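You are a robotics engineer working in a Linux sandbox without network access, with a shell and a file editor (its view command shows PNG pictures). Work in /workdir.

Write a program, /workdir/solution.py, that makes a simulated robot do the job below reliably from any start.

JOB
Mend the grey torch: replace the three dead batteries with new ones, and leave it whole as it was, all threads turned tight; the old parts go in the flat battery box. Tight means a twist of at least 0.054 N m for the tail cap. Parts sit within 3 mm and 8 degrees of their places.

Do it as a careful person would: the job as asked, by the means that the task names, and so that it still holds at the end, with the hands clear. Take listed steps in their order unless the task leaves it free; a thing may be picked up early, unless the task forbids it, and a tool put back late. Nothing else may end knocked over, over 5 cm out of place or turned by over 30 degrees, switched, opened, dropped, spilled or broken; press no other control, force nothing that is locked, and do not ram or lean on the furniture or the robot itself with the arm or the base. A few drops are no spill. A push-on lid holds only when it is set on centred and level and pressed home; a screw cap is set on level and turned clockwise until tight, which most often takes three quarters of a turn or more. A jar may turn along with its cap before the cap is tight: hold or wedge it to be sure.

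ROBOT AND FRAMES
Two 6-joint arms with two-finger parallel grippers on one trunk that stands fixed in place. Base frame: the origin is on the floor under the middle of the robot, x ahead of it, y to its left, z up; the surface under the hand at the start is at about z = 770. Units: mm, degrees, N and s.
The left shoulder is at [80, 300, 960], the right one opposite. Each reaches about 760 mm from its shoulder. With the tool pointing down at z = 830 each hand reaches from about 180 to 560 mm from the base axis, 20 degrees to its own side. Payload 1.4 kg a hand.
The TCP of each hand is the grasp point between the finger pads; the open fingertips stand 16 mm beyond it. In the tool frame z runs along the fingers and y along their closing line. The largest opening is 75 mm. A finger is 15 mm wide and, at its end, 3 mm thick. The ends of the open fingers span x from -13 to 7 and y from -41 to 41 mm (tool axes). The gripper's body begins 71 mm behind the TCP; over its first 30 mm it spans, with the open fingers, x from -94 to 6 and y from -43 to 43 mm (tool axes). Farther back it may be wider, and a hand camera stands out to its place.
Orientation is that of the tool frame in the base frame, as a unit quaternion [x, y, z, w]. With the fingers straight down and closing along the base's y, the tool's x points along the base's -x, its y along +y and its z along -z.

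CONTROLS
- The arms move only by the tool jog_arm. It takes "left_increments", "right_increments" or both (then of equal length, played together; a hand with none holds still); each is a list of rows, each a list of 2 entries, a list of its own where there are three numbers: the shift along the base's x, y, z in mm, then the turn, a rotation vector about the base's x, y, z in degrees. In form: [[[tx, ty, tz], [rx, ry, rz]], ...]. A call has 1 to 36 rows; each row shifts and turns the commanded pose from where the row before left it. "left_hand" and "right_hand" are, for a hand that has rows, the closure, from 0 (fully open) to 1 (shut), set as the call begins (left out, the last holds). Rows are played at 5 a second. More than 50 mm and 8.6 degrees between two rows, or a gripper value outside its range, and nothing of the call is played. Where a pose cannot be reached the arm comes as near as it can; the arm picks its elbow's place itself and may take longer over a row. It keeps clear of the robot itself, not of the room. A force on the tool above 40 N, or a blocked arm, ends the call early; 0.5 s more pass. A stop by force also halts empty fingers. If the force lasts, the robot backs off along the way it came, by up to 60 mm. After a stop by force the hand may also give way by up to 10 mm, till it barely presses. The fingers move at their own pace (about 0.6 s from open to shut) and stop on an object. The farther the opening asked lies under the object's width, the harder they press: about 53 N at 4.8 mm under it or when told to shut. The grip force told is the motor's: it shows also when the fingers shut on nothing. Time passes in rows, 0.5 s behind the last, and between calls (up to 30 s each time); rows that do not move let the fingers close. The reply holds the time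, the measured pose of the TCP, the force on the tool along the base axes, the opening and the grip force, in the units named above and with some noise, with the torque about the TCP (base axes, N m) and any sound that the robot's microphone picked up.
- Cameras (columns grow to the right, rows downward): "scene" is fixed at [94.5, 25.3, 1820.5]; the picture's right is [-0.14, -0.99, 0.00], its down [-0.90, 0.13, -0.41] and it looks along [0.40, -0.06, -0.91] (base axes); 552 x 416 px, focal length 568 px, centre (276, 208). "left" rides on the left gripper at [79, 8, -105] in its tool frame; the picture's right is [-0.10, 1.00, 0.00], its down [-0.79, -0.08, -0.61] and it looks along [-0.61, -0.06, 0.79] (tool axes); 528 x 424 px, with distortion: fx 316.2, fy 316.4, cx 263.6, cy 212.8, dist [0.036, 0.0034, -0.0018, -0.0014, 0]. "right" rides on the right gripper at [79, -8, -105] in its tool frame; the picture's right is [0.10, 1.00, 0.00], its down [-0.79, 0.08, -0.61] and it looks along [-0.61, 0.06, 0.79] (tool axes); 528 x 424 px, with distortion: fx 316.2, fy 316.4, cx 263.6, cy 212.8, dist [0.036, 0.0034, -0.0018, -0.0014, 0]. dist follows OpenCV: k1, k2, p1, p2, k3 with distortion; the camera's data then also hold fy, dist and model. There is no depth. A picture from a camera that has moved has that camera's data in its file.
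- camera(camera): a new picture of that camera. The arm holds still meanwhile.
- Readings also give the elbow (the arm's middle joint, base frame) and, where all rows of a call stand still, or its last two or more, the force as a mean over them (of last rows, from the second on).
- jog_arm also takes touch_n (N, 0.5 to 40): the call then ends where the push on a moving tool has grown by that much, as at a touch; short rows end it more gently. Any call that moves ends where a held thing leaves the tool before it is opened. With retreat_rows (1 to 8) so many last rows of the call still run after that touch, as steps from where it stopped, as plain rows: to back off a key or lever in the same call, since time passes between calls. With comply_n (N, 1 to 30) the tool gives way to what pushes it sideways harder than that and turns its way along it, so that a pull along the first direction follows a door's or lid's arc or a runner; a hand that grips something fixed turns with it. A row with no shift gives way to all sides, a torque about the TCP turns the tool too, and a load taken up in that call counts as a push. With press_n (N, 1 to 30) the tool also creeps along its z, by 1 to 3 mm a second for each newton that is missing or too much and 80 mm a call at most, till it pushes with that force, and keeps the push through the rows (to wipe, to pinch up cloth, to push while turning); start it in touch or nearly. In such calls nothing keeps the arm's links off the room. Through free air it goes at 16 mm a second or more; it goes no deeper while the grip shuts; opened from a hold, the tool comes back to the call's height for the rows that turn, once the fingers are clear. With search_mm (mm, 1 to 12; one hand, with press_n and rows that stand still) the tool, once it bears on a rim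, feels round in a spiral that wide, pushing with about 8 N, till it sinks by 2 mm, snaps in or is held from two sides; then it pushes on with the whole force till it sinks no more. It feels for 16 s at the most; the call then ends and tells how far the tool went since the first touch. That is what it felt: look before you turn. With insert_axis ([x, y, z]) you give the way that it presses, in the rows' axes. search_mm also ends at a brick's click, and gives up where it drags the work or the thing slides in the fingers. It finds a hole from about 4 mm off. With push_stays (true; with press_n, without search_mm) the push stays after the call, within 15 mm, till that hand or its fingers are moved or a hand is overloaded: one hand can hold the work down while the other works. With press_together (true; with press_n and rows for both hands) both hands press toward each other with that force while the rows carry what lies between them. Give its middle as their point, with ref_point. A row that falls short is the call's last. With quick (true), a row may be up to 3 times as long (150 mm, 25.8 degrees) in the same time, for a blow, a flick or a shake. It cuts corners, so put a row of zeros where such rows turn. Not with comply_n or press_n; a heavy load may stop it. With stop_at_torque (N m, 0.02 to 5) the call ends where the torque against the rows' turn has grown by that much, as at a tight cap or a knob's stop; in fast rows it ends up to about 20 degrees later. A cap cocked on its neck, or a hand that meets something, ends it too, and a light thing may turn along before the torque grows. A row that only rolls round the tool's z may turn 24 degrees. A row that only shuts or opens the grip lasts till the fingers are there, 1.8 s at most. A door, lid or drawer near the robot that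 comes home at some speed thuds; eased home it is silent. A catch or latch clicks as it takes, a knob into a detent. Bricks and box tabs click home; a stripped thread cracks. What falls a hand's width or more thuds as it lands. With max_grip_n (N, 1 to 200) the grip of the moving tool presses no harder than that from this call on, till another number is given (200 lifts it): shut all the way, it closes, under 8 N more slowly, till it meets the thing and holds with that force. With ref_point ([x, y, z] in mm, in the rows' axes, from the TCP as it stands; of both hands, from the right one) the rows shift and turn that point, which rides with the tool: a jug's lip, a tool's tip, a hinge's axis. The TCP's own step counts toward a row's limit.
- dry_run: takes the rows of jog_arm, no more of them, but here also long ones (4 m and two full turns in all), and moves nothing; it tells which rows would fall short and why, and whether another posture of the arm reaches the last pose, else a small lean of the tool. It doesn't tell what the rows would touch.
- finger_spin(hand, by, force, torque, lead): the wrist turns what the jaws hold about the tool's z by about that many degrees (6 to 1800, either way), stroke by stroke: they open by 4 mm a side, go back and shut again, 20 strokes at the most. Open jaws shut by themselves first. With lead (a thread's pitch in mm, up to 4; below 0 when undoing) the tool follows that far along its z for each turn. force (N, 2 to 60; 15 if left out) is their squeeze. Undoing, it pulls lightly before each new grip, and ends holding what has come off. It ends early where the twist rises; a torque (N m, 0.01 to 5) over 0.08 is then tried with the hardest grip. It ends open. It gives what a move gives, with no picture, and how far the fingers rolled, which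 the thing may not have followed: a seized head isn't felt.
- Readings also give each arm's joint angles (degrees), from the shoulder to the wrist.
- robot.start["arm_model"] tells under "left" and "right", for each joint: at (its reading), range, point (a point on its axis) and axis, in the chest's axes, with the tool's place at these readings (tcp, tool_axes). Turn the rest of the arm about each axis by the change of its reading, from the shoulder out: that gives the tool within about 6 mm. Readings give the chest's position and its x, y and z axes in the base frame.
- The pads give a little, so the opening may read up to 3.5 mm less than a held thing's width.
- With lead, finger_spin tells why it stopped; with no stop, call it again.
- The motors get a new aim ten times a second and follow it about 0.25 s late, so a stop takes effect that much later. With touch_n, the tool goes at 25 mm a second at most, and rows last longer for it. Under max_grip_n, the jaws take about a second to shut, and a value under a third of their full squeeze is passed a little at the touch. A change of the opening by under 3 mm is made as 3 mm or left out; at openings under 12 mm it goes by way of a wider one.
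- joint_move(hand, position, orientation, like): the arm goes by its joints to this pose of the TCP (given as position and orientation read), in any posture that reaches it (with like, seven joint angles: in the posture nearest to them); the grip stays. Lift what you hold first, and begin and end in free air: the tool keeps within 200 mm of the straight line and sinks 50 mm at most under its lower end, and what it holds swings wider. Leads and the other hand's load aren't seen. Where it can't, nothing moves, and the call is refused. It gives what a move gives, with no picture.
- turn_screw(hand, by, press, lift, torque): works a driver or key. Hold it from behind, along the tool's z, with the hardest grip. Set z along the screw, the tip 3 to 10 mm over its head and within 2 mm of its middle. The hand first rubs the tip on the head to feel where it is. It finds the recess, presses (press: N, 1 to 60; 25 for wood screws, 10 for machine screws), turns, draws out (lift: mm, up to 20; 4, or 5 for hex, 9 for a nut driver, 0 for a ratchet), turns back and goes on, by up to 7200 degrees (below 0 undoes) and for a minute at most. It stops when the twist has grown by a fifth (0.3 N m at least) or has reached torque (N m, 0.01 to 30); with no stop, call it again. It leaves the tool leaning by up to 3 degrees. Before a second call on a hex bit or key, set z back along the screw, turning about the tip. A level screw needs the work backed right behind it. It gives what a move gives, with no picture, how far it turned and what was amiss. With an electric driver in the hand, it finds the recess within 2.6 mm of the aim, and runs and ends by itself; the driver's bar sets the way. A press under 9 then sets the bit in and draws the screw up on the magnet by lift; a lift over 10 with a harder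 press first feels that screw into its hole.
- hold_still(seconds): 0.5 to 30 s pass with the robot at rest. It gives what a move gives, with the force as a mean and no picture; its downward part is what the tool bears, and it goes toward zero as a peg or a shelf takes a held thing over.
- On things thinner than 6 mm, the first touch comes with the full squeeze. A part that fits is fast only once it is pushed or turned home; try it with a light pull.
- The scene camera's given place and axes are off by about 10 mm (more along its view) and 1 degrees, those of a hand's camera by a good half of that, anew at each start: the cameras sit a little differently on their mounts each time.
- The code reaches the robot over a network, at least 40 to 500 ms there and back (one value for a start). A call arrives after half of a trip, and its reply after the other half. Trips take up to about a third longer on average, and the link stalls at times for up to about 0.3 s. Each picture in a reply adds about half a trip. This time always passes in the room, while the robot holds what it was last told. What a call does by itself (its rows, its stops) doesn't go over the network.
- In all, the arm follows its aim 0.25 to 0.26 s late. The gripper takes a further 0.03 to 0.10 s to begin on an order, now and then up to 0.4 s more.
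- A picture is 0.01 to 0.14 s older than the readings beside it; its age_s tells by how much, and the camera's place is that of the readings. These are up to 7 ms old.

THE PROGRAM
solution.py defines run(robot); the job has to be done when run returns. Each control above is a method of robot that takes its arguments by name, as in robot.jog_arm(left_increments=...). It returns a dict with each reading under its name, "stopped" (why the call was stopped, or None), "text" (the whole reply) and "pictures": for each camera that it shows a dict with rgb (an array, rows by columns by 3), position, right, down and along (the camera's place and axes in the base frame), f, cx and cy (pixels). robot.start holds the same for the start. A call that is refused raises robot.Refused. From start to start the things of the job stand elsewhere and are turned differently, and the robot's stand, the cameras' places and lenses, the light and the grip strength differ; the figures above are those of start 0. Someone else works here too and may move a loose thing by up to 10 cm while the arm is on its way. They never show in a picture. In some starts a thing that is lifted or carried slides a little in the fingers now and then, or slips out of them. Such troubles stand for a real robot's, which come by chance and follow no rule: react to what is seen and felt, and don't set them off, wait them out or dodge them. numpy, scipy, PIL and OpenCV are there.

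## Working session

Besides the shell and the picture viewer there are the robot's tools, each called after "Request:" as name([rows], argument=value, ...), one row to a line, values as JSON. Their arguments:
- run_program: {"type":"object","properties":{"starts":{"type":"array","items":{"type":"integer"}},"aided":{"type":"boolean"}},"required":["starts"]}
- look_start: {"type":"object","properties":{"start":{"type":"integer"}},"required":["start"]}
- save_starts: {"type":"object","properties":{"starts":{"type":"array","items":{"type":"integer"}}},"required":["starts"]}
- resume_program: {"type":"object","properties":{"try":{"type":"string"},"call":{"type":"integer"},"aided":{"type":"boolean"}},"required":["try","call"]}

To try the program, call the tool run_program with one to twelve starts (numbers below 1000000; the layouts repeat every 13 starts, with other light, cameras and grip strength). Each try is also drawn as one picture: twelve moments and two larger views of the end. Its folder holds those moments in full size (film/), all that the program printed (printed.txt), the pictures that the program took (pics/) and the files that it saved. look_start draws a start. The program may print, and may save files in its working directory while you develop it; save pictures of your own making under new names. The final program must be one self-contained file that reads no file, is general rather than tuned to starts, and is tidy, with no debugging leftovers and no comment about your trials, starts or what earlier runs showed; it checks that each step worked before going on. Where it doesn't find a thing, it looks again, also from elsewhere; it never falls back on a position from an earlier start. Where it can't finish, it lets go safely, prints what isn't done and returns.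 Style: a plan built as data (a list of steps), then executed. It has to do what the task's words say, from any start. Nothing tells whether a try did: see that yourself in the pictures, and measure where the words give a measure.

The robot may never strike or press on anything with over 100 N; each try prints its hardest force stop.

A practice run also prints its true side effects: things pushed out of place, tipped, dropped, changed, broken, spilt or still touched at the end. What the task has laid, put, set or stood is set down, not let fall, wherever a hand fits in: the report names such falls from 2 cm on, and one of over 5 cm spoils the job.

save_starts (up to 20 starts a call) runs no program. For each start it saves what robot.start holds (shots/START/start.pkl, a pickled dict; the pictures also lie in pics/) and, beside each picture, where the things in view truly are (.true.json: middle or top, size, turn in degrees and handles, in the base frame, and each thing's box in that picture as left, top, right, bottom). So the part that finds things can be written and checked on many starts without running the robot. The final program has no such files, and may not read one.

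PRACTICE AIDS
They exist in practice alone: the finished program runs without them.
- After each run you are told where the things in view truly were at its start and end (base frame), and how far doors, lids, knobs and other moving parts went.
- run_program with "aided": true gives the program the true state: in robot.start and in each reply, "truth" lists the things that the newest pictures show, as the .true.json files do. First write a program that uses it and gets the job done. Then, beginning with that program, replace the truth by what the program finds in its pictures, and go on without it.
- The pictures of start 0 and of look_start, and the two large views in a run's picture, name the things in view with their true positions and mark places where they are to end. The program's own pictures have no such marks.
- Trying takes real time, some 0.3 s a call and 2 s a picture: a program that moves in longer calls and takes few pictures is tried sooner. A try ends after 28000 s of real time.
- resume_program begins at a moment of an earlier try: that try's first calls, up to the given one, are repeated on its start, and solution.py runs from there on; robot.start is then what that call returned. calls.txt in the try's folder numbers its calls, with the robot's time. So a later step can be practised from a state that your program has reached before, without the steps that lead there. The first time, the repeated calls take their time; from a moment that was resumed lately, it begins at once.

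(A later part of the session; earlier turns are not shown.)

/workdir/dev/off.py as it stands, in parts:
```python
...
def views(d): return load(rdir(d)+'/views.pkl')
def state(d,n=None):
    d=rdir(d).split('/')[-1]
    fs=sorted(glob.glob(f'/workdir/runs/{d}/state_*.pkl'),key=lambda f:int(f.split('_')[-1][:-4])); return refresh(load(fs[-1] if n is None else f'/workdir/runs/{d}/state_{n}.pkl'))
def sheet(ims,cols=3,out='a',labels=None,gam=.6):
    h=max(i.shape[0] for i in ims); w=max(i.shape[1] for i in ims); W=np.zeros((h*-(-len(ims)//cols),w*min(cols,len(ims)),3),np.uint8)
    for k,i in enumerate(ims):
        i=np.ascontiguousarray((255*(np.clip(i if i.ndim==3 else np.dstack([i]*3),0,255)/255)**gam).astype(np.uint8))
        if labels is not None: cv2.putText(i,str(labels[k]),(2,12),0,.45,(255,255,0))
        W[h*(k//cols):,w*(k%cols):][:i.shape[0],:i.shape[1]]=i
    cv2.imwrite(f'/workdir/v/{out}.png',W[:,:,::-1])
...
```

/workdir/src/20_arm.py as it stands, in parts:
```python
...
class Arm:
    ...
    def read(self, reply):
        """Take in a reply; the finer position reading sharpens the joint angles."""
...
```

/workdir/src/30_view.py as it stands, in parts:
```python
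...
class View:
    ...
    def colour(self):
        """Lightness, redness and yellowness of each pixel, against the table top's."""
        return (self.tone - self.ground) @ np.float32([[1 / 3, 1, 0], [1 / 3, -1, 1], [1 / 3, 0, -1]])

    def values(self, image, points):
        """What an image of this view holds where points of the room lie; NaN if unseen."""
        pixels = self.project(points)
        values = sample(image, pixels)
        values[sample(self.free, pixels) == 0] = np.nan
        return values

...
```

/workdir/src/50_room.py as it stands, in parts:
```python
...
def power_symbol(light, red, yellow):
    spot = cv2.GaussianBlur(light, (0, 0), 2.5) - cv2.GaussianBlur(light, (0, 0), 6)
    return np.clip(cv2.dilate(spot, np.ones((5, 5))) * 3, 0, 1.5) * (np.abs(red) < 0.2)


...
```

```bash
cd /workdir; cat src/45_shapes.py src/50_room.py src/55_things.py src/60_robot.py
```

```text
# ---------------------------------------------------------------- shapes in pictures

def in_hand(points, width):
    """Which points of the tool frame lie within the fingers or the gripper's body."""
    x, y, z = np.moveaxis(points, -1, 0)
    out = np.abs(y) - width / 2
    finger = ((z < TIP + 0.7) & (z > -71) & (x < 6.5) & (x > -75) & (x + 7 > 0.88 * (z - TIP))
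              & (out > 0) & (out < np.maximum(6.3 - 0.175 * z, 3.5 - 0.41 * z)))
    return finger | ((np.abs(z + 85) < 22) & (np.abs(x + 44) < 50) & (np.abs(y) < 45))


class Shape:
    """A thing made of rods along its z axis: (x, y, radius, lower end, upper end, paint).
    Rings (radius, height, paint) are marks on it, and fins are given by their azimuth."""

    def __init__(self, *rods, rings=(), fins=()):
        self.rods, self.rings, self.fins = rods, rings, fins
        self.radius = max(rod[2] for rod in rods)
        self.low, self.high = min(rod[3] for rod in rods), max(rod[4] for rod in rods)
        inset = min(0.7 * self.radius, (self.high - self.low) / 2)
        self.balls = grid([0], [0], np.linspace(self.low + inset, self.high - inset, 4),
                          [self.radius])

    def holds(self, points):
        inside = np.zeros(points.shape[:-1], bool)
        for x, y, radius, low, high, _ in self.rods:
            inside |= ((norm(points[..., :2] - (x, y)) < radius - 0.2)
                       & (points[..., 2] > low + 0.1) & (points[..., 2] < high - 0.1))
        for fin in self.fins:
            local = points @ turn(EZ * fin) - FIN[0] / 2 * EX
            inside |= (np.abs(local) < FIN / 2 - 0.05).all(-1)
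        return inside

    def edges(self, eye):
        """Short pieces of the outline as seen from eye: points, outward ways and paint."""
        def pieces(points, outward, paint):
            outward = np.broadcast_to(outward, points.shape)
            return [(p, o.mean(0), paint)
                    for p, o in zip(points.reshape(-1, 6, 3), outward.reshape(-1, 6, 3))]

        def along(low, high):
            return np.linspace(low + 0.5, high - 0.5, 6 * round((high - low) / 7))[:, None] * EZ

        result = []
        for x, y, radius, low, high, paint in self.rods:
            middle = np.array([x, y, 0])
            facing = azimuth(eye - middle)
            half = np.degrees(np.arccos(min(1, radius / norm((eye - middle)[:2]))))
            for way in heading(facing - half), heading(facing + half):
                result += pieces(middle + radius * way + along(low, high), way, paint)
            ways = heading(facing + (np.linspace(-60, 60, 18) if radius < 6 else np.r_[0:360:5]))
            for end, way in (low, -EZ), (high, EZ):
                result += pieces(middle + radius * ways + end * EZ, way, paint)
        for radius, height, paint in self.rings:
            ways = heading(np.r_[0:360:5 if radius > 6 else 10])
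            result += pieces(radius * ways + height * EZ, ways, paint)
        for fin, side in itertools.product(self.fins, (-1, 1)):
            way = side * heading(fin + 90)
            result += pieces(FIN[0] * heading(fin) + FIN[1] / 2 * way + along(-22, 22), way, None)
        return result


class Outline:
    """A shape's visible edges in one view, and how the picture looks across each of them."""

    def __init__(self, shape, where, view, reach):
        eye = carry(inv(where), view.camera[:3, 3])
        points, outward, paints = map(np.array, zip(*shape.edges(eye)))
        ends = points[:, [0, 2, 5], None]
        sight = ends + unit(eye - ends) * np.r_[0.6:25:0.6, 25:100:2][:, None]
        hidden = shape.holds(sight)
        for tool, width in view.hands:
            hidden |= in_hand(carry(inv(tool) @ where, sight), width)
        pixels = view.project(carry(where, points))
        seen = ~hidden.any((1, 2)) & (sample(view.free, pixels) > 0).all(1)
        self.view, self.points, pixels = view, carry(where, points[seen]), pixels[seen]
        normals = unit(pixels[:, -1] - pixels[:, 0])[:, ::-1] * [1, -1]
        beyond = view.project(carry(where, points[seen, 2] + outward[seen])) - pixels[:, 2]
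        self.normals = normals * np.where((beyond * normals).sum(1) < 0, -1, 1)[:, None]
        steps = np.arange(-4 * reach - 4, 4 * reach + 5) / 4
        across = pixels[:, :, None] + steps[:, None] * self.normals[:, None, None]
        colours = sample(np.exp(view.tone), across).mean(1)
        level = gaussian_filter1d(colours.mean(2), 20)[:, 4:-4, None]
        drop = (colours[:, :-8] - colours[:, 8:]) / level
        contrast = norm(drop) / 0.2 + (paints[seen] == "olive")[:, None] * np.clip(
            drop @ [-25, 25, 0], 0, 1)
        for paint, weights in PAINTS.items():
            contrast = np.where((paints[seen] == paint)[:, None], np.maximum(drop @ weights, 0),
                                contrast)
        ridge = -gaussian_filter1d(drop.sum(2), 2, order=1) * 20
        self.scores = np.log1p(np.where((paints[seen] == "line")[:, None], np.maximum(ridge, 0),
                                        contrast))

    def slopes(self, about):
        """By how many pixels each piece moves for a step along and about the axes of a pose."""
        middles = self.points.mean(1)
        nudges = np.array([about @ moved(np.eye(4), step) @ inv(about) for step in np.eye(6) / 10])
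        shifts = self.view.project(carry(nudges, middles)) - self.view.project(middles)
        return 10 * (shifts * self.normals).sum(2)


def fit_shape(shape, guess, spread, views, about=None):
    """The pose near guess at which the shape's outline suits the views best.

    spread tells how far off the guess may be, along and about the axes of a pose. Returns
    the pose and by how much the edges there stand out."""
    def rate(steps):
        columns = np.float32(4 * (steps @ slopes + reach))
        rows = np.broadcast_to(np.arange(len(table), dtype=np.float32), columns.shape).copy()
        edges = cv2.remap(table, columns, rows, cv2.INTER_LINEAR).sum(1)
        return edges - 0.5 * norm(steps + total) ** 2

    spread, random = np.array(spread, float), np.random.default_rng(0)
    about = pose(guess[:3, 3]) if about is None else about
    where, total = guess, np.zeros(6)
    for reach, count, blurs in (48, 15000, (2.5, 1.6, 1)), (16, 0, (1.5, 1, 0.6, 0.3)):
        outlines = [Outline(shape, where, view, reach) for view in views]
        scores = np.vstack([outline.scores for outline in outlines])
        if len(scores) < 6:
            return guess, 0.0
        scores -= scores.mean(1, keepdims=True)
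        slopes = np.hstack([outline.slopes(about) for outline in outlines]) * spread[:, None]
        steps = np.vstack([np.zeros((100, 6)), random.normal(size=(count, 6))])
        for blur in blurs:
            table = np.float32(gaussian_filter1d(scores, 4 * blur))
            scatter = inv(slopes @ slopes.T / len(table) / (0.5 * blur) ** 2 + 5 / blur * np.eye(6))
            for _ in range(3):
                best = steps[np.argsort(-rate(steps))[:100]]
                tries = random.multivariate_normal(np.zeros(6), scatter, (20, 100)) + best
                steps = np.vstack([best, *tries])
        step = steps[np.argsort(-rate(steps))[:1 if count else 20]].mean(0)
        strength = rate(step[None])[0] / len(table)
        change = about @ moved(np.eye(4), step * spread) @ inv(about)
        where, about, total = change @ where, change @ about, total + step
    return where, strength


PAINTS = {"red": [6.0, -3, -3], "white": [0.0, 2, 6]}
FIN = np.array([11.5, 1.0, 49])
SLOTS = (0, 120, 240)
SEAT = 6.6
MOUTH = 38.0                               # from the middle of the torch to its open end
BARREL = [(0, 0, 16, -52, -21, "olive"), (0, 0, 14.1, -21, MOUTH, "olive")]
GROOVES = [(15.3, -20.5, "line"), (14.1, -14, "line"), (14.1, 17, "line"), (14.1, 27.2, "line")]
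BODY_SHAPE = Shape(*BARREL, rings=GROOVES + [(12.4, MOUTH, None)])
TORCH_SHAPE = Shape(BARREL[0], (0, 0, 14.1, -21, 52.5, "olive"),
                    rings=GROOVES + [(14.1, 37.3, "line"), (10.5, 52.5, None), (2.8, 52.5, "white")])
CAP_SHAPE = Shape((0, 0, 14.1, 0, 14.5, "olive"), (0, 0, 12.3, -2.5, 0, None),
                  rings=[(10.5, 14.5, None), (2.8, 14.5, "white")])


def cell_shape(paint):
    return Shape((0, 0, 5.2, -22, 21.3, paint))


def carrier_shape(paints):
    discs = [(0, 0, 12, -26.2, -24.2, None), (0, 0, 12, 24.2, 26.2, None)]
    cells = [(*SEAT * heading(slot)[:2], 5.2, -21.5, 21.5, paint)
             for slot, paint in zip(SLOTS, paints) if paint]
    return Shape(*discs, *cells, fins=[slot + 60 for slot in SLOTS])


# ---------------------------------------------------------------- the room

MAP_STEP = 4.0
MAP = grid(np.arange(140, 800, MAP_STEP), np.arange(-560, 560, MAP_STEP), [0]).reshape(165, -1, 3)
STAND = np.array([150.0, 68, 22])
BOX = np.array([95.0, 75, 42])
CLUTTER_HEIGHT = 44
CARD = np.array([435.0, 100, 320])                          # with the prop behind it
CARD_LEAN = 27


def colour_map(views, height):
    """Lightness, redness and yellowness over the map, for what lies at a height."""
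    seen = [view.values(view.colour(), MAP + height * EZ) for view in views]
    return np.moveaxis(consensus(seen), -1, 0)


def opened(mask, size):
    return cv2.morphologyEx(mask.astype(np.uint8), cv2.MORPH_OPEN, np.ones((size, size))) > 0


def wooden(light, red, yellow):
    return (light > 0.3) & (red > 0) & (red + yellow > 0.17) & (yellow < 0.6)


def reddish(light, red, yellow):
    return (red > 0.2) & (yellow < 0.25)


def bright_red(light, red, yellow):
    return red > 0.45


def white(light, red, yellow):
    return (light > 0.5) & (np.abs(red) < 0.2) & (yellow < 0.08)


def olive(light, red, yellow):
    return (np.abs(cv2.GaussianBlur(red, (0, 0), 2) + 0.11) < 0.07) & (light < 1)


def power_symbol(light, red, yellow):
    spot = cv2.GaussianBlur(light, (0, 0), 2.5) - cv2.GaussianBlur(light, (0, 0), 6)
    return np.clip(cv2.dilate(spot, np.ones((5, 5))) * 3, 0, 1.5) * (np.abs(red) < 0.2)


def sightings(views, likeness, size, height, allowed=True, count=1):
    """The places at a height where an oblong patch of a certain look stands out most, as
    poses with x along the patch, each with how well it matches (about 0 to 1)."""
    images = [np.float32(likeness(*cv2.split(view.colour()))) for view in views]
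    seen = np.nan_to_num(consensus([view.values(image, MAP + height * EZ)
                                    for view, image in zip(views, images)]))
    half = int(size[0] * 0.6 / MAP_STEP) + 4
    offsets = grid(*[np.arange(-half, half + 1) * MAP_STEP] * 2, [0]).reshape(2 * half + 1, -1, 3)
    yaws, matches = np.arange(0, 180, 180 if size[0] == size[1] else 4), []
    for yaw in yaws:
        out = (np.abs(offsets @ turn(yaw * EZ))[..., :2] - np.divide(size[:2], 2)).max(-1)
        rim, around = (out < 0) & (out > -14), (out > 1) & (out < 13)
        matches.append(cv2.filter2D(seen, -1, rim / rim.sum() - around / around.sum()))
    match, yaws, found = np.max(matches, 0) * allowed, yaws[np.argmax(matches, 0)], []
    for _ in range(count):
        best = np.unravel_index(match.argmax(), match.shape)
        found.append((pose(MAP[best] + height * EZ, turn(yaws[best] * EZ)), match[best]))
        match[norm(MAP - MAP[best]) < 20] = 0
    return found


def box_distance(where, size, points):
    out = np.abs(carry(inv(where), points)) - np.divide(size, 2)
    return norm(np.maximum(out, 0)) + np.minimum(out.max(-1), 0)


class Room:
    """The table, and what stands on it besides the torch's parts and the cells."""

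    def __init__(self, views):
        self.top = TABLE_Z - 2.5
        light, red, yellow = colour_map(views, self.top)
        bare = (light < 0.55) & (np.abs(red) < 0.17) & (np.abs(yellow) < 0.2)
        rows = opened(bare[:, 125:190].mean(1, keepdims=True) > 0.55, 13)
        self.edge = MAP[rows.argmax(), 0, 0]
        self.find_card((light > 0.85) & (np.abs(red) < 0.17) & (yellow < 0.08))
        self.stand = self.box = None
        self.find_stand(views)
        self.find_box(views)
        clutter = opened(~bare, 3) & (MAP[..., 0] > self.edge + 10)
        if self.stand is not None:
            clutter &= box_distance(self.stand, STAND, MAP + self.stand[2, 3] * EZ) > np.where(red > -0.17, 55, 0)
        self.clutter = MAP_STEP * cv2.distanceTransform(np.uint8(~clutter), cv2.DIST_L2, 5)

    def find_card(self, paper):
        paper = opened(paper & (MAP[..., 0] > self.edge + 150), 3)
        foot = MAP[paper.argmax(0), np.arange(paper.shape[1])][paper.any(0)]

        def on_line(choice):
            point, yaw = choice
            return np.abs((foot - point) @ heading(yaw)) < 6

        line = max(itertools.product(foot[::4], range(-30, 31)), key=lambda c: on_line(c).sum())
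        foot = foot[on_line(line)]
        foot = max((foot[np.abs(foot[:, 1] - y - 212) <= 212] for y in foot[:, 1]), key=len)
        corner = frame(foot[0] + self.top * EZ, EZ, foot[0] - foot[-1]) @ spin(-CARD_LEAN * EX)
        self.card = corner @ pose(CARD * [-0.49, 0.45, 0.47])

    def find_stand(self, views):
        [(where, match)] = sightings(views, wooden, STAND, self.top + STAND[2])
        print("stand", where[:3, 3], match)  #D
        self.stand = where if match > 0.5 else self.stand
        return match > 0.5

    def find_box(self, views):
        [(where, match)] = sightings(views, reddish, BOX, self.top + BOX[2])
        print("box", where[:3, 3], match)  #D
        self.box = where if match > 0.45 else self.box
        return match > 0.45

    def distance(self, points):
        """How far points are from everything but the table top."""
        beside = sample(self.clutter, ((points - MAP[0, 0]) / MAP_STEP)[..., 1::-1])
        above = points[..., 2] - self.top - CLUTTER_HEIGHT
        gaps = [np.where(beside > 0, np.hypot(beside, np.maximum(above, 0)), above),
                box_distance(self.card, CARD, points),
                box_distance(pose([0, 0, 850]), [270, 900, 130], points)]
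        gaps += [box_distance(back(where, size[2] / 2), size, points)
                 for where, size in ((self.stand, STAND), (self.box, BOX)) if where is not None]
        return np.min(gaps, 0)

    def before_card(self, points):
        spots = points * [1, 1, 0] + self.top * EZ
        across, behind, _ = np.moveaxis(carry(inv(self.card), spots), -1, 0)
        return (np.abs(across) > CARD[0] / 2) | (behind < -CARD[1] / 2)

    def leeway(self, points):
        """How much bare table there is around the spots under some points."""
        spots = points * [1, 1, 0] + (self.top + 5) * EZ
        return np.minimum(self.distance(spots), spots[..., 0] - self.edge)

    def peril(self, points):
        """A cost for holding something high up, or not over bare table."""
        return (np.maximum(60 - self.leeway(points), 0) / 50 + (points[..., 2] - self.top) / 100
                + np.maximum(self.edge + 90 - points[..., 0], 0) / 50)


# ---------------------------------------------------------------- the things of the job

class Thing:
    """A loose part. Its z axis points to the torch's tail, or to a cell's plus end.

    upright and lying tell how to spot it at rest: a likeness, and the height above the table
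    at which that shows."""

    def __init__(self, name, shape, upright, lying):
        self.name, self.shape, self.upright, self.lying = name, shape, upright, lying
        self.place = None                  # its pose, while it rests
        self.holder = self.grip = None     # the arm that holds it, and its pose in that tool

    @property
    def at(self):
        return self.place if self.holder is None else self.holder.at @ self.grip

    def seen_at(self, where):
        self.place = where
        if self.holder is not None:
            self.grip = inv(self.holder.at) @ where

    def pass_to(self, arm):
        """Note that an arm, or none, holds it from now on. Fingers centre and square it."""
        where = self.at
        if self.holder is not None:
            self.holder.load = None
        self.holder = arm
        if arm is not None:
            arm.load = self
        self.seen_at(where)
        if arm is not None:
            axis = self.grip[:3, 2]
            squared = axis * (EY if abs(axis[1]) > 0.7 else 1 - EY)
            self.grip = frame(self.grip[:3, 3] * (1 - EY), squared, self.grip[:3, 0])


class Grasp:
    """A way to hold a round thing, at any turn about its axis.

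    The point of the axis at the height along lies depth beyond the TCP. At a pitch of 0 the
    axis points along the tool's x, and at 90 to the wrist; pitches holds the ranges allowed."""

    def __init__(self, along, depth, pitches, opening, width, force, within=0.8):
        self.along, self.depth, self.pitches = along, depth, np.array(pitches, float)
        self.opening, self.width, self.force, self.within = opening, width, force, within

    def pitch(self, share):
        index, rest = np.divmod(np.minimum(share, 0.999) * len(self.pitches), 1)
        low, high = self.pitches[np.int_(index)].T
        return low + rest * (high - low)

    def grip(self, share):
        """The thing's pose in the tool; share (0 to 1) picks one of the pitches."""
        return back(frame([-0.4, 0, self.depth], heading(0, -self.pitch(share)), EY), self.along)


class EndGrasp(Grasp):
    """A grasp with a finger on each end."""

    def grip(self, share):
        return frame([-1.5, 0, self.depth], heading(self.pitch(share)), EZ)


def twirl(degrees):
    return spin(np.multiply.outer(degrees, EZ))


def placed(x, y, z, bearing, elevation):
    """A round thing's pose, given by its place and the heading of its axis."""
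    place = np.stack(np.broadcast_arrays(x, y, z), -1)
    return frame(place, heading(bearing, elevation), heading(bearing + 90))


def aim(where, grip, swivel):
    """The tool's pose for a grip on a round thing. The swivel about the thing's axis is
    counted from where the fingers point down or, at an upright thing, ahead."""
    around = frame(where[..., :3, 3], where[..., :3, 2],
                   np.where(np.abs(where[..., 2:3, 2]) > 0.95, EX, -EZ))
    return around @ twirl(swivel - azimuth(grip[..., 2, :3] + 0.2 * grip[..., 0, :3])) @ inv(grip)


def raised(a, height):
    return pose(height * EZ) @ a


BY_TAIL = Grasp(43, 0, [(40, 95)], 56, 27.5, 45, within=1)
BY_BARREL = Grasp(6, 6, [(0, 0)], 50, 27.5, 50, within=1)
BY_CAP = Grasp(3.5, TIP, [(90, 90)], 46, 27.5, 30)
BY_ENDS = EndGrasp(0, 7, [(90, 90), (-90, -90)], 72, 52.8, 45)


# ---------------------------------------------------------------- the robot as a whole

HOME = np.array([-4.0, 3, 108, 69, 90, -4])
# Joint angles, the same for either arm, from which the camera sees the middle of the table.
SURVEY = [[55, 5, 80, 75, 105, -5], [0, 10, 110, 55, 45, -95], [5, -20, 85, 65, 80, -60],
          [50, 15, 100, 40, 115, -95], [45, 0, 145, -25, 105, -105], [50, -5, 130, 10, 125, 15],
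          [55, 15, 100, 35, 125, 45], [50, 5, 105, 35, 115, 70], [60, 10, 90, 60, 130, 35],
          [55, 15, 90, 60, 125, 70], [40, 25, 70, 75, 100, 75], [0, 15, 75, 80, 50, 50],
          [5, 5, 135, -20, 45, 70], [0, 20, 80, 75, 55, 15]]
GAZE = frame([79, 0, -105], heading(180, 65), EX)           # a line of sight past the fingers
UNFIT = 100
FOUND = 0.3                                                # edges this strong show a thing


def shortfall(value, least, ample):
    """A cost that is nil for an ample value, and makes one under the least unfit."""
    lack = np.maximum(ample - value, 0) / (ample - least)
    return np.where(lack > 1, UNFIT + lack, 3 * lack ** 2)


class Body:
    """Both arms, and the link to the robot."""

    def __init__(self, robot):
        self.robot = robot
        self.arms = [Arm(self.call, robot.start, side) for side in ("left", "right")]
        self.left, self.right = self.arms
        self.left.other, self.right.other = self.right, self.left
        self.survey, self.room, self.things = [], None, []

    def call(self, name, **options):
        reply = getattr(self.robot, name)(**options)
        if "left_position" in reply:
            for arm in self.arms:
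                arm.read(reply)
        return reply

    def calibrate(self):
        """Find how the cameras sit on the hands and by how much the joints read wrong."""
        self.survey = []
        for arm in self.arms:
            arm.go(arm.forward(HOME))
            arm.go(frame([400, 320 * arm.sign, 1060], heading(0, -12), -EZ))
            views = []
            for width in (25, 75):
                arm.jaws(width)
                views.append(arm.look())
            arm.mount, misfit = fit_mount(arm, views)
            print(arm.side, "mount", gap(arm.mount, arm.read_mount), misfit)  #D
            arm.follow(arm.swing(HOME), 0)
            for q in SURVEY:
                arm.follow(arm.swing(q), 4)
                self.survey.append(arm.look())
            arm.follow(arm.swing(HOME))
        misfit = fit_offsets(self.arms, self.survey)
        print("offsets", self.left.offset, self.right.offset, misfit)  #D

    def map_room(self):
        patch = grid(range(330, 460, 6), range(-20, 200, 6), [TABLE_Z])
        for arm in self.arms:
            views = [view for view in self.survey if view.side == arm.side]
            tones = consensus([view.values(view.tone, patch) for view in views])
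            tones = tones[np.argsort(tones.sum(1))]
            arm.ground = np.median(tones[len(tones) // 6:len(tones) * 2 // 3], 0)
            for view in views:
                view.ground = arm.ground
        self.room = Room(self.survey)
```

```bash
cd /workdir; cat src/62_motion.py src/64_handling.py src/70_job.py; cat dev/harness.py dev/off.py dev/e16.py
```

```text
    # -- keeping clear

    def clearance(self, postures, width=None, touched=None):
        """The room left around arms in the given postures, many at once. With touched, a list
        of things that are worked on, the fingers may meet those, the table and each other."""
        balls = [arm.balls(q, arm.width if width is None or arm.load else width, arm.load)
                 for arm, q in postures.items()]
        resting = [place_balls(thing.at, thing.shape.balls) for thing in self.things
                   if thing.holder is None and thing not in (touched or [])]
        gaps = []
        for (body, tips), q in zip(balls, postures.values()):
            for part in (body, tips) if np.ndim(q) > 1 else ():
                gaps.append((self.room.distance(part[..., :3]) - part[..., 3]).min(-1))
                gaps += [ball_gap(part, np.vstack(resting))] if resting else []
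                if part is body or touched is None:
                    gaps.append((part[..., 2] - part[..., 3]).min(-1) - self.room.top)
        if len(balls) == 2:
            pairs = list(itertools.product(*balls))
            gaps += [ball_gap(*pair) for pair in (pairs if touched is None else pairs[:3])]
        return np.min(gaps, 0)

    def choose(self, ranges, lay_out, width, touched, what):
        """The values within ranges that suit best.

        lay_out(*values) gives, for many values at once, a cost and a list of moments, each
        a dict of tool poses by arm. All moments have to be in reach and clear."""
        def rate(values):
            cost, moments = lay_out(*values.T)
            moments = [{arm: arm.inverse(tool) for arm, tool in each.items()} for each in moments]
            margin = np.min([arm.margin(q) for each in moments for arm, q in each.items()], 0)
            way = sum(norm(q - arm.q) for arm, q in moments[0].items())
            cost = cost + shortfall(margin, 3, 14) + way / 300
            total = np.full(len(values), np.inf)
            for batch in np.array_split(np.argsort(cost), len(values) // 100):
                if cost[batch[0]] < np.sort(total)[9]:
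                    room = np.min([self.clearance({arm: q[batch] for arm, q in each.items()},
                                                  width, touched) for each in moments], 0)
                    total[batch] = cost[batch] + shortfall(room, 1, 16)
            return total

        low, high = np.array(ranges, float).T
        random = np.random.default_rng(0)
        values = random.uniform(low, high, (min(200 * 3 ** len(ranges), 12000), len(ranges)))
        for scatter in (0.08, 0.05, 0.025, 0.012, 0):
            total = rate(values)
            best = values[np.argsort(total)[:10]]
            nearby = best + scatter * (high - low) * random.normal(size=(40,) + best.shape)
            values = np.clip(np.vstack([best, *nearby]), low, high)
        print("  choose", what, best[0], round(total.min(), 2))  #D
        if total.min() >= UNFIT:
            raise OutOfReach(f"there is no room or reach to {what}")
        return best[0]

    def travel(self, arm, goal):
        """Go to a pose through free air, by way of other postures where need be."""
        def route(*stops):
            stops = [start, *stops, end]
            return np.array([q for a, b in zip(stops, stops[1:]) for q in [a] + arm.swing(b, a)])

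        def slack(path):
            path = np.linspace(path[:-1], path[1:], 3, axis=1).reshape(-1, 6)
            room = self.clearance({arm: path, arm.other: arm.other.true_q})
            way = np.r_[0, np.cumsum(norm(np.diff(path, axis=0)))]
            needed = np.minimum(room[0] + 0.7 * way, room[-1] + 0.7 * (way[-1] - way))
            return min((room + 2 - np.minimum(needed, 22)).min(), arm.margin(path).min() + 3)

        start, end = arm.true_q, arm.solve(goal)
        random = np.random.default_rng(0)
        escapes = [[arm.inverse(moved(back(tool, away), rise * EZ))
                    for away, rise in grid([0, 40], [0, 40, 90])] for tool in (arm.at, goal)]
        paths = [route()] + [route(*stops) for stops in itertools.product(*escapes)]
        for _ in range(300):
            middle = random.dirichlet([1, 1, 1]) @ [start, end, HOME] + random.normal(0, 14, 6)
            paths.append(route(random.choice(escapes[0]), middle, random.choice(escapes[1])))
        paths.sort(key=len)
        path = next((path for path in paths if slack(path) > 0), None)
        if path is None:
            raise Trouble(f"the {arm.side} hand finds no free way")
        arm.follow(path[1:], 3)

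    def make_way(self, arm, *goals):
        """Take an arm out of the way of the other one, which is to take the given poses."""
        def gaps(q):
            mine = np.concatenate(arm.balls(q, arm.width, arm.load), -2)
            return ball_gap(mine, np.concatenate(busy, -2).reshape(-1, 4))

        busy = arm.other.balls(arm.other.inverse(np.array(goals)), 50, arm.other.load)
        if gaps(arm.true_q) > 45:
            return
        if arm.load is None:
            return self.travel(arm, arm.forward(HOME))

        def aside(x, y, z, yaw):
            return pose(np.stack([x, y, z], -1), turn(np.multiply.outer(yaw, EZ)) @ arm.at[:3, :3])

        def lay_out(*values):
            tool = aside(*values)
            return (shortfall(gaps(arm.inverse(tool)), 45, 60) + self.room.peril(tool[:, :3, 3])
                    + norm(tool[:, :3, 3] - arm.at[:3, 3]) / 200), [{arm: tool}]

        self.travel(arm, aside(*self.choose([(200, 480), (-350, 350), (850, 980), (-60, 60)],
                                            lay_out, None, None, "make way")))

    def press(self, force, point, rows=3):
        """Have the left hand push on what the right one holds, and that one push back."""
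        left, right = (np.linspace(arm.command, arm.q + arm.bias
                                   + arm.strain(arm.sign * force, point), rows + 1)[1:]
                       for arm in self.arms)
        self.left.play(left, 2, right)

    def relax(self):
        self.press(np.zeros(3), np.zeros(3), 1)

    # -- finding things

    def look_at(self, arm, target, way, distance):
        """A picture of a place, taken as nearly along a given way as may be."""
        def eye(across, along, roll, far):
            gaze = np.stack([across, along, -np.ones_like(roll)], -1)
            return back(frame(target, gaze, heading(roll)), far) @ inv(GAZE)

        def lay_out(*values):
            tool = eye(*values)
            height = carry(tool, TIP * EZ)[:, 2] - self.room.top
            return (angle((tool @ GAZE)[:, :3, 2], way) / 8 + np.abs(values[3] - distance) / 50
                    + shortfall(height, distance - 170, distance - 165)), [{arm: tool}]

        goal = eye(*self.choose([(-1, 1.5), (-1.2, 1.2), (-150, 150), (distance, distance + 90)],
                                lay_out, None, None, "look"))
        self.make_way(arm.other, goal, back(goal, -80))
        self.travel(arm, goal)
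        return arm.look()

    def scan(self, arm, target, distance=310):
        """Pictures of a part of the table from three sides."""
        if arm.load is None and arm.width < 70:
            arm.jaws(75)
        target = np.r_[target[:2], self.room.top]
        outward = azimuth(target - arm.pivots[0])
        return [self.look_at(arm, target, heading(outward + side, -68), distance)
                for side in (-85, 0, 85)]

    def fit_resting(self, thing, guess, views, spread=5.0):
        upright = abs(guess[2, 2]) > 0.7
        phase = 25 if thing.shape.fins else 0
        about = frame(guess[:3, 3], EZ, guess[:3, 0 if upright else 2])
        turns = [0.3, 0.3, phase] if upright else [phase, 1, spread]
        return fit_shape(thing.shape, guess, [spread, spread, 1.5] + turns, views, about)

    def spot(self, thing, views):
        """Search pictures for a resting thing, and note its place if it is there."""
        others = [each.at[:3, 3] for each in self.things if each is not thing and not each.holder]
        allowed = (MAP[..., 0] > self.room.edge) & self.room.before_card(MAP)
        for place in others:
            allowed &= norm((MAP - place)[..., :2]) > 9
        shape, guesses = thing.shape, []
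        for likeness, height, foot in thing.upright:
            for where, match in sightings(views, likeness, (9, 9), self.room.top + height, allowed, 3):
                guesses.append((back(where, height - foot + shape.low), match))
        size = shape.high - shape.low, 2 * shape.radius
        for where, match in sightings(views, thing.lying, size, self.room.top + shape.radius,
                                      allowed, 2):
            guesses += [(back(frame(where[:3, 3], way * where[:3, 0], EZ),
                              (shape.low + shape.high) / 2), match) for way in (1, -1)]
        fits = [self.fit_resting(thing, guess, views) for guess, match in guesses if match > 0.2]
        print("  spot", thing.name, [round(float(m), 2) for _, m in guesses], [(w[:3, 3].round(), round(float(s), 2)) for w, s in fits])  #D
        where, strength = max(fits, key=lambda fit: fit[1], default=(None, 0))
        if strength > FOUND:
            thing.seen_at(where)
        return strength > FOUND

    def measure(self, thing, views):
        """Correct a thing's pose from pictures in which it should be about where expected."""
        if thing.holder is None:
            where, strength = self.fit_resting(thing, thing.at, views)
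        else:
            lengthwise = np.abs(thing.grip[:3, 2])
            shifts = [2, 0.3, 1.5] if views[-1].side == thing.holder.side else [3, 3, 3]
            turns = [0.7, 3, 0.7] * (1 - lengthwise) + 12 * lengthwise * bool(len(thing.shape.fins))
            where, strength = fit_shape(thing.shape, thing.at, np.r_[shifts, turns], views,
                                        back(thing.holder.at, -8))
        print("  measure", TAP.n, thing.name, gap(where, thing.at), round(float(strength), 2))  #D
        if strength < FOUND:
            raise Lost(thing)
        thing.seen_at(where)

    # -- taking and leaving things

    def close_in(self, arm, thing, goal, within, distances=(55, 25)):
        """Bring the open fingers around a thing by sight; goal() is the pose for that."""
        self.travel(arm, back(goal(), distances[0]))
        views = [arm.look()]
        self.measure(thing, views)
        for distance in distances[1:] + (0,):
            arm.go(back(goal(), distance), 2 * within, pace=10)
            views.append(arm.look())
            self.measure(thing, views[-2:])
        arm.settle(goal(), within)

    def grip(self, arm, thing, grasp):
        if abs(arm.jaws(0, grasp.force) - grasp.width) > 3:
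            print("  grip", arm.width)  #D
            arm.jaws(grasp.opening)
            arm.go(back(arm.at, 40))
            raise Trouble(f"the {arm.side} hand got no proper hold of the {thing.name}")
        print("  grip", TAP.n, thing.name, arm.width)  #D

    def tips_above_table(self, tool, width):
        tips = grid([-6, 5], [-width / 2 - 3, width / 2 + 3], [TIP])
        return shortfall(carry(tool, tips)[..., 2].min(-1) - self.room.top, 0, 2)

    def pick(self, arm, thing, grasp, cost=lambda tool: 0):
        """Lift a resting thing."""
        def lay_out(swivel, share):
            tool = aim(thing.at, grasp.grip(share), swivel)
            return (cost(tool) + angle(tool[:, :3, 2], -EZ) / 60
                    + self.tips_above_table(tool, grasp.opening),
                    [{arm: each} for each in (tool, back(tool, 55), raised(tool, 40))])

        swivel, share = self.choose([(-180, 180), (0, 1)], lay_out, grasp.opening, [thing],
                                    f"pick up the {thing.name}")

        def goal():
            return aim(thing.at, grasp.grip(share), swivel)

        self.make_way(arm.other, goal(), back(goal(), 70))
        arm.jaws(grasp.opening)
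        self.close_in(arm, thing, goal, grasp.within)
        self.grip(arm, thing, grasp)
        thing.pass_to(arm)
        arm.go(raised(arm.at, 40), pace=6)

    def choose_spot(self, arm, upright, cost, next_arm=None, grasp=None):
        """The tool's pose for setting its load down on bare table, where another grasp can
        take it up again. cost(where) tells which spots are to be preferred."""
        thing, shape = arm.load, arm.load.shape
        height = self.room.top + (-shape.low if upright else shape.radius)

        def lay_out(x, y, bearing, swivel, share):
            where = placed(x, y, height, bearing, 90 * upright)
            tool = aim(where, thing.grip, swivel)
            moments = [{arm: each} for each in (tool, back(tool, 55), raised(tool, 40))]
            if next_arm is not None:
                later = aim(where, grasp.grip(share), 0)
                moments += [{next_arm: later}, {next_arm: back(later, 55)}]
            return (cost(where) + self.crowding(thing, where) + 5 * np.abs(tool[:, 2, 1])
                    + self.tips_above_table(tool, arm.width + 12)), moments

        x, y, bearing, swivel, _ = self.choose(
            [(self.room.edge, 520), (-220, 420), (-180, 180), np.array([-12, 12]) * (1 + 14 * upright),
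             (0, 1)], lay_out, 30, [thing], f"set down the {thing.name}")
        return aim(placed(x, y, height, bearing, 90 * upright), thing.grip, swivel)

    def crowding(self, thing, where):
        """A cost for leaving a thing near others, or where it may roll off the table."""
        balls = place_balls(where, thing.shape.balls)
        gaps = [(self.room.leeway(balls[..., :3]) - balls[..., 3]).min(-1)]
        gaps += [ball_gap(balls, place_balls(each.at, each.shape.balls)) - 8
                 for each in self.things if each is not thing and each.holder is None]
        brink = np.maximum(self.room.edge + 110 - where[:, 0, 3], 0) / 60
        return shortfall(np.min(gaps, 0), 8, 40) + brink + np.abs(where[:, 1, 2])

    def set_down(self, arm, goal):
        """Lower the load to the tool pose goal. The fingers first fence it in till it is still."""
        thing = arm.load
        self.make_way(arm.other, goal, back(goal, 70))
        self.travel(arm, raised(goal, 35))
        where = goal @ thing.grip
        self.check_grip(arm)
        goal = where @ inv(thing.grip)
        arm.go(raised(goal, 5), 1.5, pace=8)
        arm.settle(raised(goal, 0.5), 0.8, tries=5)
        thing.pass_to(None)
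        width = arm.width
        arm.jaws(width + 5)
        arm.play([], 6)
        arm.jaws(min(width + 16, 75))
        arm.go(back(arm.at, 50), pace=8)
        self.measure(thing, [arm.look()])

    def check_grip(self, arm):
        """Look whether the load has slid in the fingers."""
        thing, before = arm.load, arm.load.grip
        self.measure(thing, [arm.look()])
        slide = gap(thing.grip, before)
        if norm(slide[:3]) < 2 and angle(thing.grip[:3, 2], before[:3, 2]) < 3:
            thing.grip = before

    def meet(self, arm, grip, other_grips, what, cost=lambda tool, other: 0, slope=(-70, 70)):
        """Where both hands can work on one axis: an arm has a given grip on it, and the other
        one each of other_grips(share). Takes the arm there; returns the other's swivel and share.
        """
        def lay_out(x, y, z, bearing, elevation, swivel, other_swivel, share):
            where = placed(x, y, z, bearing, elevation)
            tool = aim(where, grip, swivel)
            grips = other_grips(share)
            first = aim(where, grips[0], other_swivel)
            others = [first @ grips[0] @ inv(each) for each in grips]
            return (self.room.peril(where[:, :3, 3]) + cost(tool, first),
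                    [{arm: tool, arm.other: other} for other in others + [back(first, 55)]]
                    + [{arm: back(tool, 45)}])

        *place, swivel, other_swivel, share = self.choose(
            [(max(self.room.edge, 220), 440), (-120, 140), (850, 1000), (-180, 180), slope,
             (-100, 100), (-180, 180), (0, 1)], lay_out, 45, [each.load for each in self.arms], what)
        tool = aim(placed(*place), grip, swivel)
        self.make_way(arm.other, tool)
        self.travel(arm, tool)
        arm.settle(tool, 2)
        return other_swivel, share

    def hand_over(self, thing, grasp, cost=lambda tool, other: 0):
        giver, taker = thing.holder, thing.holder.other
        swivel, share = self.meet(giver, thing.grip, lambda share: [grasp.grip(share)],
                                  f"hand over the {thing.name}", cost)
        taker.jaws(grasp.opening)
        self.close_in(taker, thing, lambda: aim(thing.at, grasp.grip(share), swivel), grasp.within)
        self.grip(taker, thing, grasp)
        thing.pass_to(taker)
        self.relax()
        giver.jaws(min(giver.width + 20, 75))
        giver.go(back(giver.at, 45), pace=10)


# ---------------------------------------------------------------- the steps of the job

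STROKE = 160                               # degrees by which one grip turns the cap
ON_CAP = back(BY_CAP.grip(0), MOUTH)       # the torch's pose in the hand that turns its cap


class Job(Body):
    """The right hand holds the work, and the left one works on it."""

    def __init__(self, robot):
        super().__init__(robot)
        self.torch = Thing("torch", TORCH_SHAPE, [(power_symbol, 104.5, 0)], olive)
        self.cap = Thing("tail cap", CAP_SHAPE, [(power_symbol, 17, 0)], olive)
        self.carrier = Thing("carrier", carrier_shape(["red"] * 3), [], bright_red)
        self.torch_place = None

    def take_stock(self):
        self.map_room()
        views = self.scan(self.right, [420, -60]) + self.scan(self.left, [380, 220])
        self.room.find_stand(views)
        if not self.spot(self.torch, views):
            raise Trouble("the torch is not in sight")
        self.things = [self.torch]

    def take_torch(self):
        self.pick(self.left, self.torch, BY_TAIL)
        self.torch_place = self.torch.place
        self.hand_over(self.torch, BY_BARREL)

    def present_tail(self):
        """Hold the torch so that the left hand can turn about its axis. Returns that hand's
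        pose as a function of its turn."""
        turns = np.array([0, -0.5, -0.25, 0.25, 0.5]) * STROKE
        swivel, _ = self.meet(self.right, self.torch.grip,
                              lambda share: [ON_CAP @ twirl(each) for each in turns],
                              "turn the cap", slope=(30, 70))
        return lambda turned=0: aim(self.torch.at, ON_CAP, swivel + turned)

    def roll(self, hand_pose, start, end):
        turns = np.linspace(start, end, int(abs(end - start) / 7) + 2)[1:]
        self.left.follow(self.left.solve(hand_pose(turns)), 2)

    def cap_comes_off(self):
        """Pull lightly at the cap."""
        def distance():
            return carry(inv(self.torch.at), self.left.at[:3, 3])[2]

        before = distance()
        self.press(6 * self.torch.at[:3, 2], self.left.at[:3, 3])
        self.relax()
        print("  pull", TAP.n, round(distance() - before, 1), self.left.width)  #D
        return distance() - before > 4

    def unscrew_cap(self):
        left, hand_pose = self.left, self.present_tail()
        left.jaws(BY_CAP.opening)
        self.close_in(left, self.torch, lambda: hand_pose(-STROKE / 2), 0.8, (55, 20))
        for _ in range(14):
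            self.grip(left, self.cap, BY_CAP)
            self.roll(hand_pose, -STROKE / 2, STROKE / 2)
            if self.cap_comes_off():
                break
            left.jaws(BY_CAP.opening)
            self.roll(hand_pose, STROKE / 2, -STROKE / 2)
            self.measure(self.torch, [left.look()])
            left.settle(hand_pose(-STROKE / 2), 1)
        else:
            raise Trouble("the tail cap does not come off")
        self.torch.shape, self.torch.upright = BODY_SHAPE, []
        self.cap.place = left.at @ BY_CAP.grip(0)
        self.cap.pass_to(left)
        self.things.append(self.cap)
        left.go(back(left.at, 30), pace=8)

    def park_cap(self):
        self.set_down(self.left, self.choose_spot(self.left, True, lambda at: -at[:, 1, 3] / 200))


# ---- development harness
import pickle,time,os,traceback
np.set_printoptions(precision=2,suppress=True,linewidth=200)
class Tap:
    def __init__(s,robot,n=0): s.rb=robot; s.start=robot.start; s.n=n; s.log=[]; s.things=robot.start.get('truth',[]); s.truth={t['name']:t for t in s.things}; s.t=0
    def __getattr__(s,name):
        def f(**kw):
            r=getattr(s.rb,name)(**kw); s.n+=1; s.t=r.get('time',s.t)
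            if r.get('truth'): s.things=r['truth']; s.truth.update({t['name']:t for t in s.things})
            extra=[l for l in r['text'].split('\n') if not l.startswith(('time','left_','right_','chest','taken','left joints allow','right joints allow'))]
            if r['stopped'] or extra: print('  !',s.n,name,r['stopped'],[e[:150] for e in extra])
            s.log.append((s.n,name,kw,{k:v for k,v in r.items() if k not in('pictures','truth')})); return r
        return f
    def tr(s,*names):
        for t in s.things:
            if t['name'] in names: print('    T',t['name'],t.get('centre',t.get('top')),'yaw',t.get('yaw'),'tilt',t.get('tilt'),t.get('foot_top_z',''),t.get('now',''))
def _vget(v): return {k:x for k,x in v.__dict__.items() if k not in('colour','tone','grey','free')}|{'_free':np.packbits(v.free>0)}
def _vset(v,d):
    if isinstance(d.get('hands'),dict): d['hands']=list(d['hands'].values())
    v.__dict__.update(d); v.tone=np.log(cv2.GaussianBlur(v.rgb.astype(np.float32),(0,0),.7)+8); v.free=np.unpackbits(v.__dict__.pop('_free')).reshape(v.rgb.shape[:2])
View.__getstate__,View.__setstate__=_vget,_vset
import types,copyreg
class Pk(pickle.Pickler):
    def persistent_id(s,o):
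        if isinstance(o,Tap): return 'TAP'
        if isinstance(o,(type,types.FunctionType)) and globals().get(o.__name__) is o and o.__module__==Tap.__module__: return o.__name__
class Up(pickle.Unpickler):
    def persistent_load(s,p): return globals().get(p)
def dump(o,f):
    with open(f,'wb') as h: Pk(h).dump(o)
def load(f): return Up(open(f,'rb')).load()
VIEWS={}; _look=Arm.look
def look(a,*p,**k):
    v=_look(a,*p,**k); v.n=TAP.n; v.truth=TAP.things; v.tag='/'.join(f.name for f in traceback.extract_stack()[-5:-1]); VIEWS[v.n]=v; return v
Arm.look=look
def mark(tag=''):
    sv=JOB.survey; dump(JOB,f'state_{TAP.n}.pkl'); print(f'== mark {TAP.n} t={TAP.t:.0f} {tag}')
def refresh(J):
    C=globals().get('Job',Body); fresh=C.__new__(C); J.__class__=C
    class R0: start=pickle.load(open('/workdir/shots/1/start.pkl','rb'))
    fresh.__init__(R0)
    for o,f in zip([J]+J.arms,[fresh]+fresh.arms):
        if o.__dict__.pop('lean',None) is not None: o.band=BAND
        for k,x in f.__dict__.items(): o.__dict__.setdefault(k,x)
    J.left.other,J.right.other=J.right,J.left; return J
def dev(robot,main,resume):
    global TAP,JOB
    TAP=Tap(robot,resume[1] if resume else 0); import sys; out=sys.stdout; sys.stdout=open('log.txt','w',buffering=1)
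    if resume: JOB=refresh(load(f'/workdir/runs/{resume[0]}/state_{resume[1]}.pkl'))
    else: JOB=globals().get('Job',Body)(TAP)
    try: main(JOB)
    except Exception: print(traceback.format_exc()); print(traceback.format_exc()[-200:],file=out)
    finally: mark('end'); dump(VIEWS,'views.pkl'); dump(TAP.log,'log.pkl'); sys.stdout=out
def show(a,tag=''): print(tag,'#',TAP.n,a.side,a.at[:3,3],'q',a.q.round(1),'F',a.force,'M',a.moment,'w',a.width)
# offline access to the solution's source
import glob,pickle,sys,time,os,json
exec(''.join(open(f).read() for f in sorted(glob.glob('/workdir/src/*.py'))))
np.set_printoptions(precision=2,suppress=True,linewidth=200)
def oldviews(d):
    log=pickle.load(open(f'/workdir/runs/{d}/log.pkl','rb')); st=log[0][2]; A={h:Arm(None,st,h) for h in('left','right')}; V=[]
    for n,kw,r in log:
        if 'left_position' in r:
            for a in A.values(): a.read(r)
        if n=='camera' and kw['camera']!='scene': V.append(View(r['pictures'][kw['camera']],A[kw['camera']]))
    return list(A.values()),V
exec(open('/workdir/dev/harness.py').read())
def rdir(d): return sorted(glob.glob('/workdir/runs/'+('*' if d=='last' else d+'*' if len(d)==3 else d)))[-1]
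def views(d): return load(rdir(d)+'/views.pkl')
def state(d,n=None):
    d=rdir(d).split('/')[-1]
    fs=sorted(glob.glob(f'/workdir/runs/{d}/state_*.pkl'),key=lambda f:int(f.split('_')[-1][:-4])); return refresh(load(fs[-1] if n is None else f'/workdir/runs/{d}/state_{n}.pkl'))
def sheet(ims,cols=3,out='a',labels=None,gam=.6):
    h=max(i.shape[0] for i in ims); w=max(i.shape[1] for i in ims); W=np.zeros((h*-(-len(ims)//cols),w*min(cols,len(ims)),3),np.uint8)
    for k,i in enumerate(ims):
        i=np.ascontiguousarray((255*(np.clip(i if i.ndim==3 else np.dstack([i]*3),0,255)/255)**gam).astype(np.uint8))
        if labels is not None: cv2.putText(i,str(labels[k]),(2,12),0,.45,(255,255,0))
        W[h*(k//cols):,w*(k%cols):][:i.shape[0],:i.shape[1]]=i
    cv2.imwrite(f'/workdir/v/{out}.png',W[:,:,::-1])
def crop(v,at=None,size=180,sc=2,pts=(),im=None):
    c=v.project(v.tool[:3,3] if at is None else np.array(at,float)); o=np.round(c-size/2)
    i=cv2.warpAffine(v.rgb if im is None else im,np.array([[sc,0,-o[0]*sc],[0,sc,-o[1]*sc]],float),(int(size*sc),)*2,flags=cv2.INTER_CUBIC)
    for P,col in zip(pts,((0,255,0),(0,255,255),(255,0,255),(255,255,0))*9):
        for p in (v.project(np.reshape(P,(-1,3)))-o)*sc: cv2.circle(i,tuple(int(x) for x in np.round(p)),1,col,-1) if np.size(P)<30 else cv2.circle(i,tuple(int(x) for x in np.round(p)),0,col,-1)
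    return i
def plot(*ys,w=500,h=300,x=None,step=None):
    im=np.full((h,w,3),255,np.uint8); lo,hi=min(np.min(y) for y in ys),max(np.max(y) for y in ys)+1e-9
    Y=lambda y:h-8-(np.array(y)-lo)/(hi-lo)*(h-16); step=step or 10**np.round(np.log10((hi-lo)/5))
    for g in np.arange(np.ceil(lo/step),hi/step)*step: cv2.line(im,(0,int(Y(g))),(w,int(Y(g))),(215,)*3); cv2.putText(im,f'{g:.4g}',(0,int(Y(g))),0,.35,(0,0,0))
    for y,c in zip(ys,((255,0,0),(0,0,255),(0,150,0),(200,0,200),(0,170,170),(0,0,0))*9):
        X=np.arange(len(y)) if x is None else np.array(x); P=np.c_[(X-X.min())/np.ptp(X)*(w-40)+35,Y(y)]; cv2.polylines(im,[(P*16).astype(np.int32)],False,c,1,cv2.LINE_AA,4)
    return im
def cyl(c,ax,r,hs,step=6):
    F=frame(c,ax,[.1,.2,1]); return carry(F,[r*heading(a)+h*EZ for a in range(0,360,step) for h in hs])
def over(shape,T,v,size=140,sc=3.5): return crop(v,T[:3,3],size,sc,[Outline(shape,T,v,2).points])
def main(j):
    for f in (j.take_stock,j.take_torch,j.unscrew_cap,j.park_cap):
        f(); j.survey=[]; TAP.tr('torch','tail cap'); mark(f.__name__)
```

```bash
cd /workdir; cat > dev/t17.py <<'E'
exec(open('/workdir/dev/off.py').read())
V=views('026'); J=state('026'); J0=state('014_start3',72)
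print(list(V), J.room.top, J.room.edge)
vs=list(V.values())
for t in vs[-1].truth: print(t['name'],t.get('centre',t.get('top')))
ims=[]
for v in vs:
    c=v.colour(); s=power_symbol(*cv2.split(c))
    ims+= [v.rgb, np.dstack([s*170]*3)]
sheet([cv2.resize(np.uint8(np.clip(i,0,255)),None,fx=.75,fy=.75) for i in ims],4)
E
python dev/t17.py
```

```text
[74, 76, 78, 80, 82, 84] 767.5 228.0
torch [316.0, 228.0, 822.0]
new white battery [387.0, 355.0, 798.0]
new white battery [386.0, 310.0, 798.0]
new white battery [386.0, 265.0, 798.0]
tail cap [316.0, 228.0, 867.0]
flat battery box [556.0, -125.0, 773.0]
grey torch button [316.0, 228.0, 875.0]
dynamo [415.0, -170.0, 791.0]
small gear [415.0, -105.0, 788.0]
flat alkaline battery [556.0, -125.0, 800.0]
grey torch zoom head [316.0, 228.0, 786.0]
flat alkaline battery [556.0, -125.0, 789.0]
storage cell [405.0, -53.0, 789.0]
flat battery box [556.0, -125.0, 791.0]
flat zinc carbon battery [556.0, -125.0, 779.0]
middle gear [310.0, -170.0, 786.0]
```

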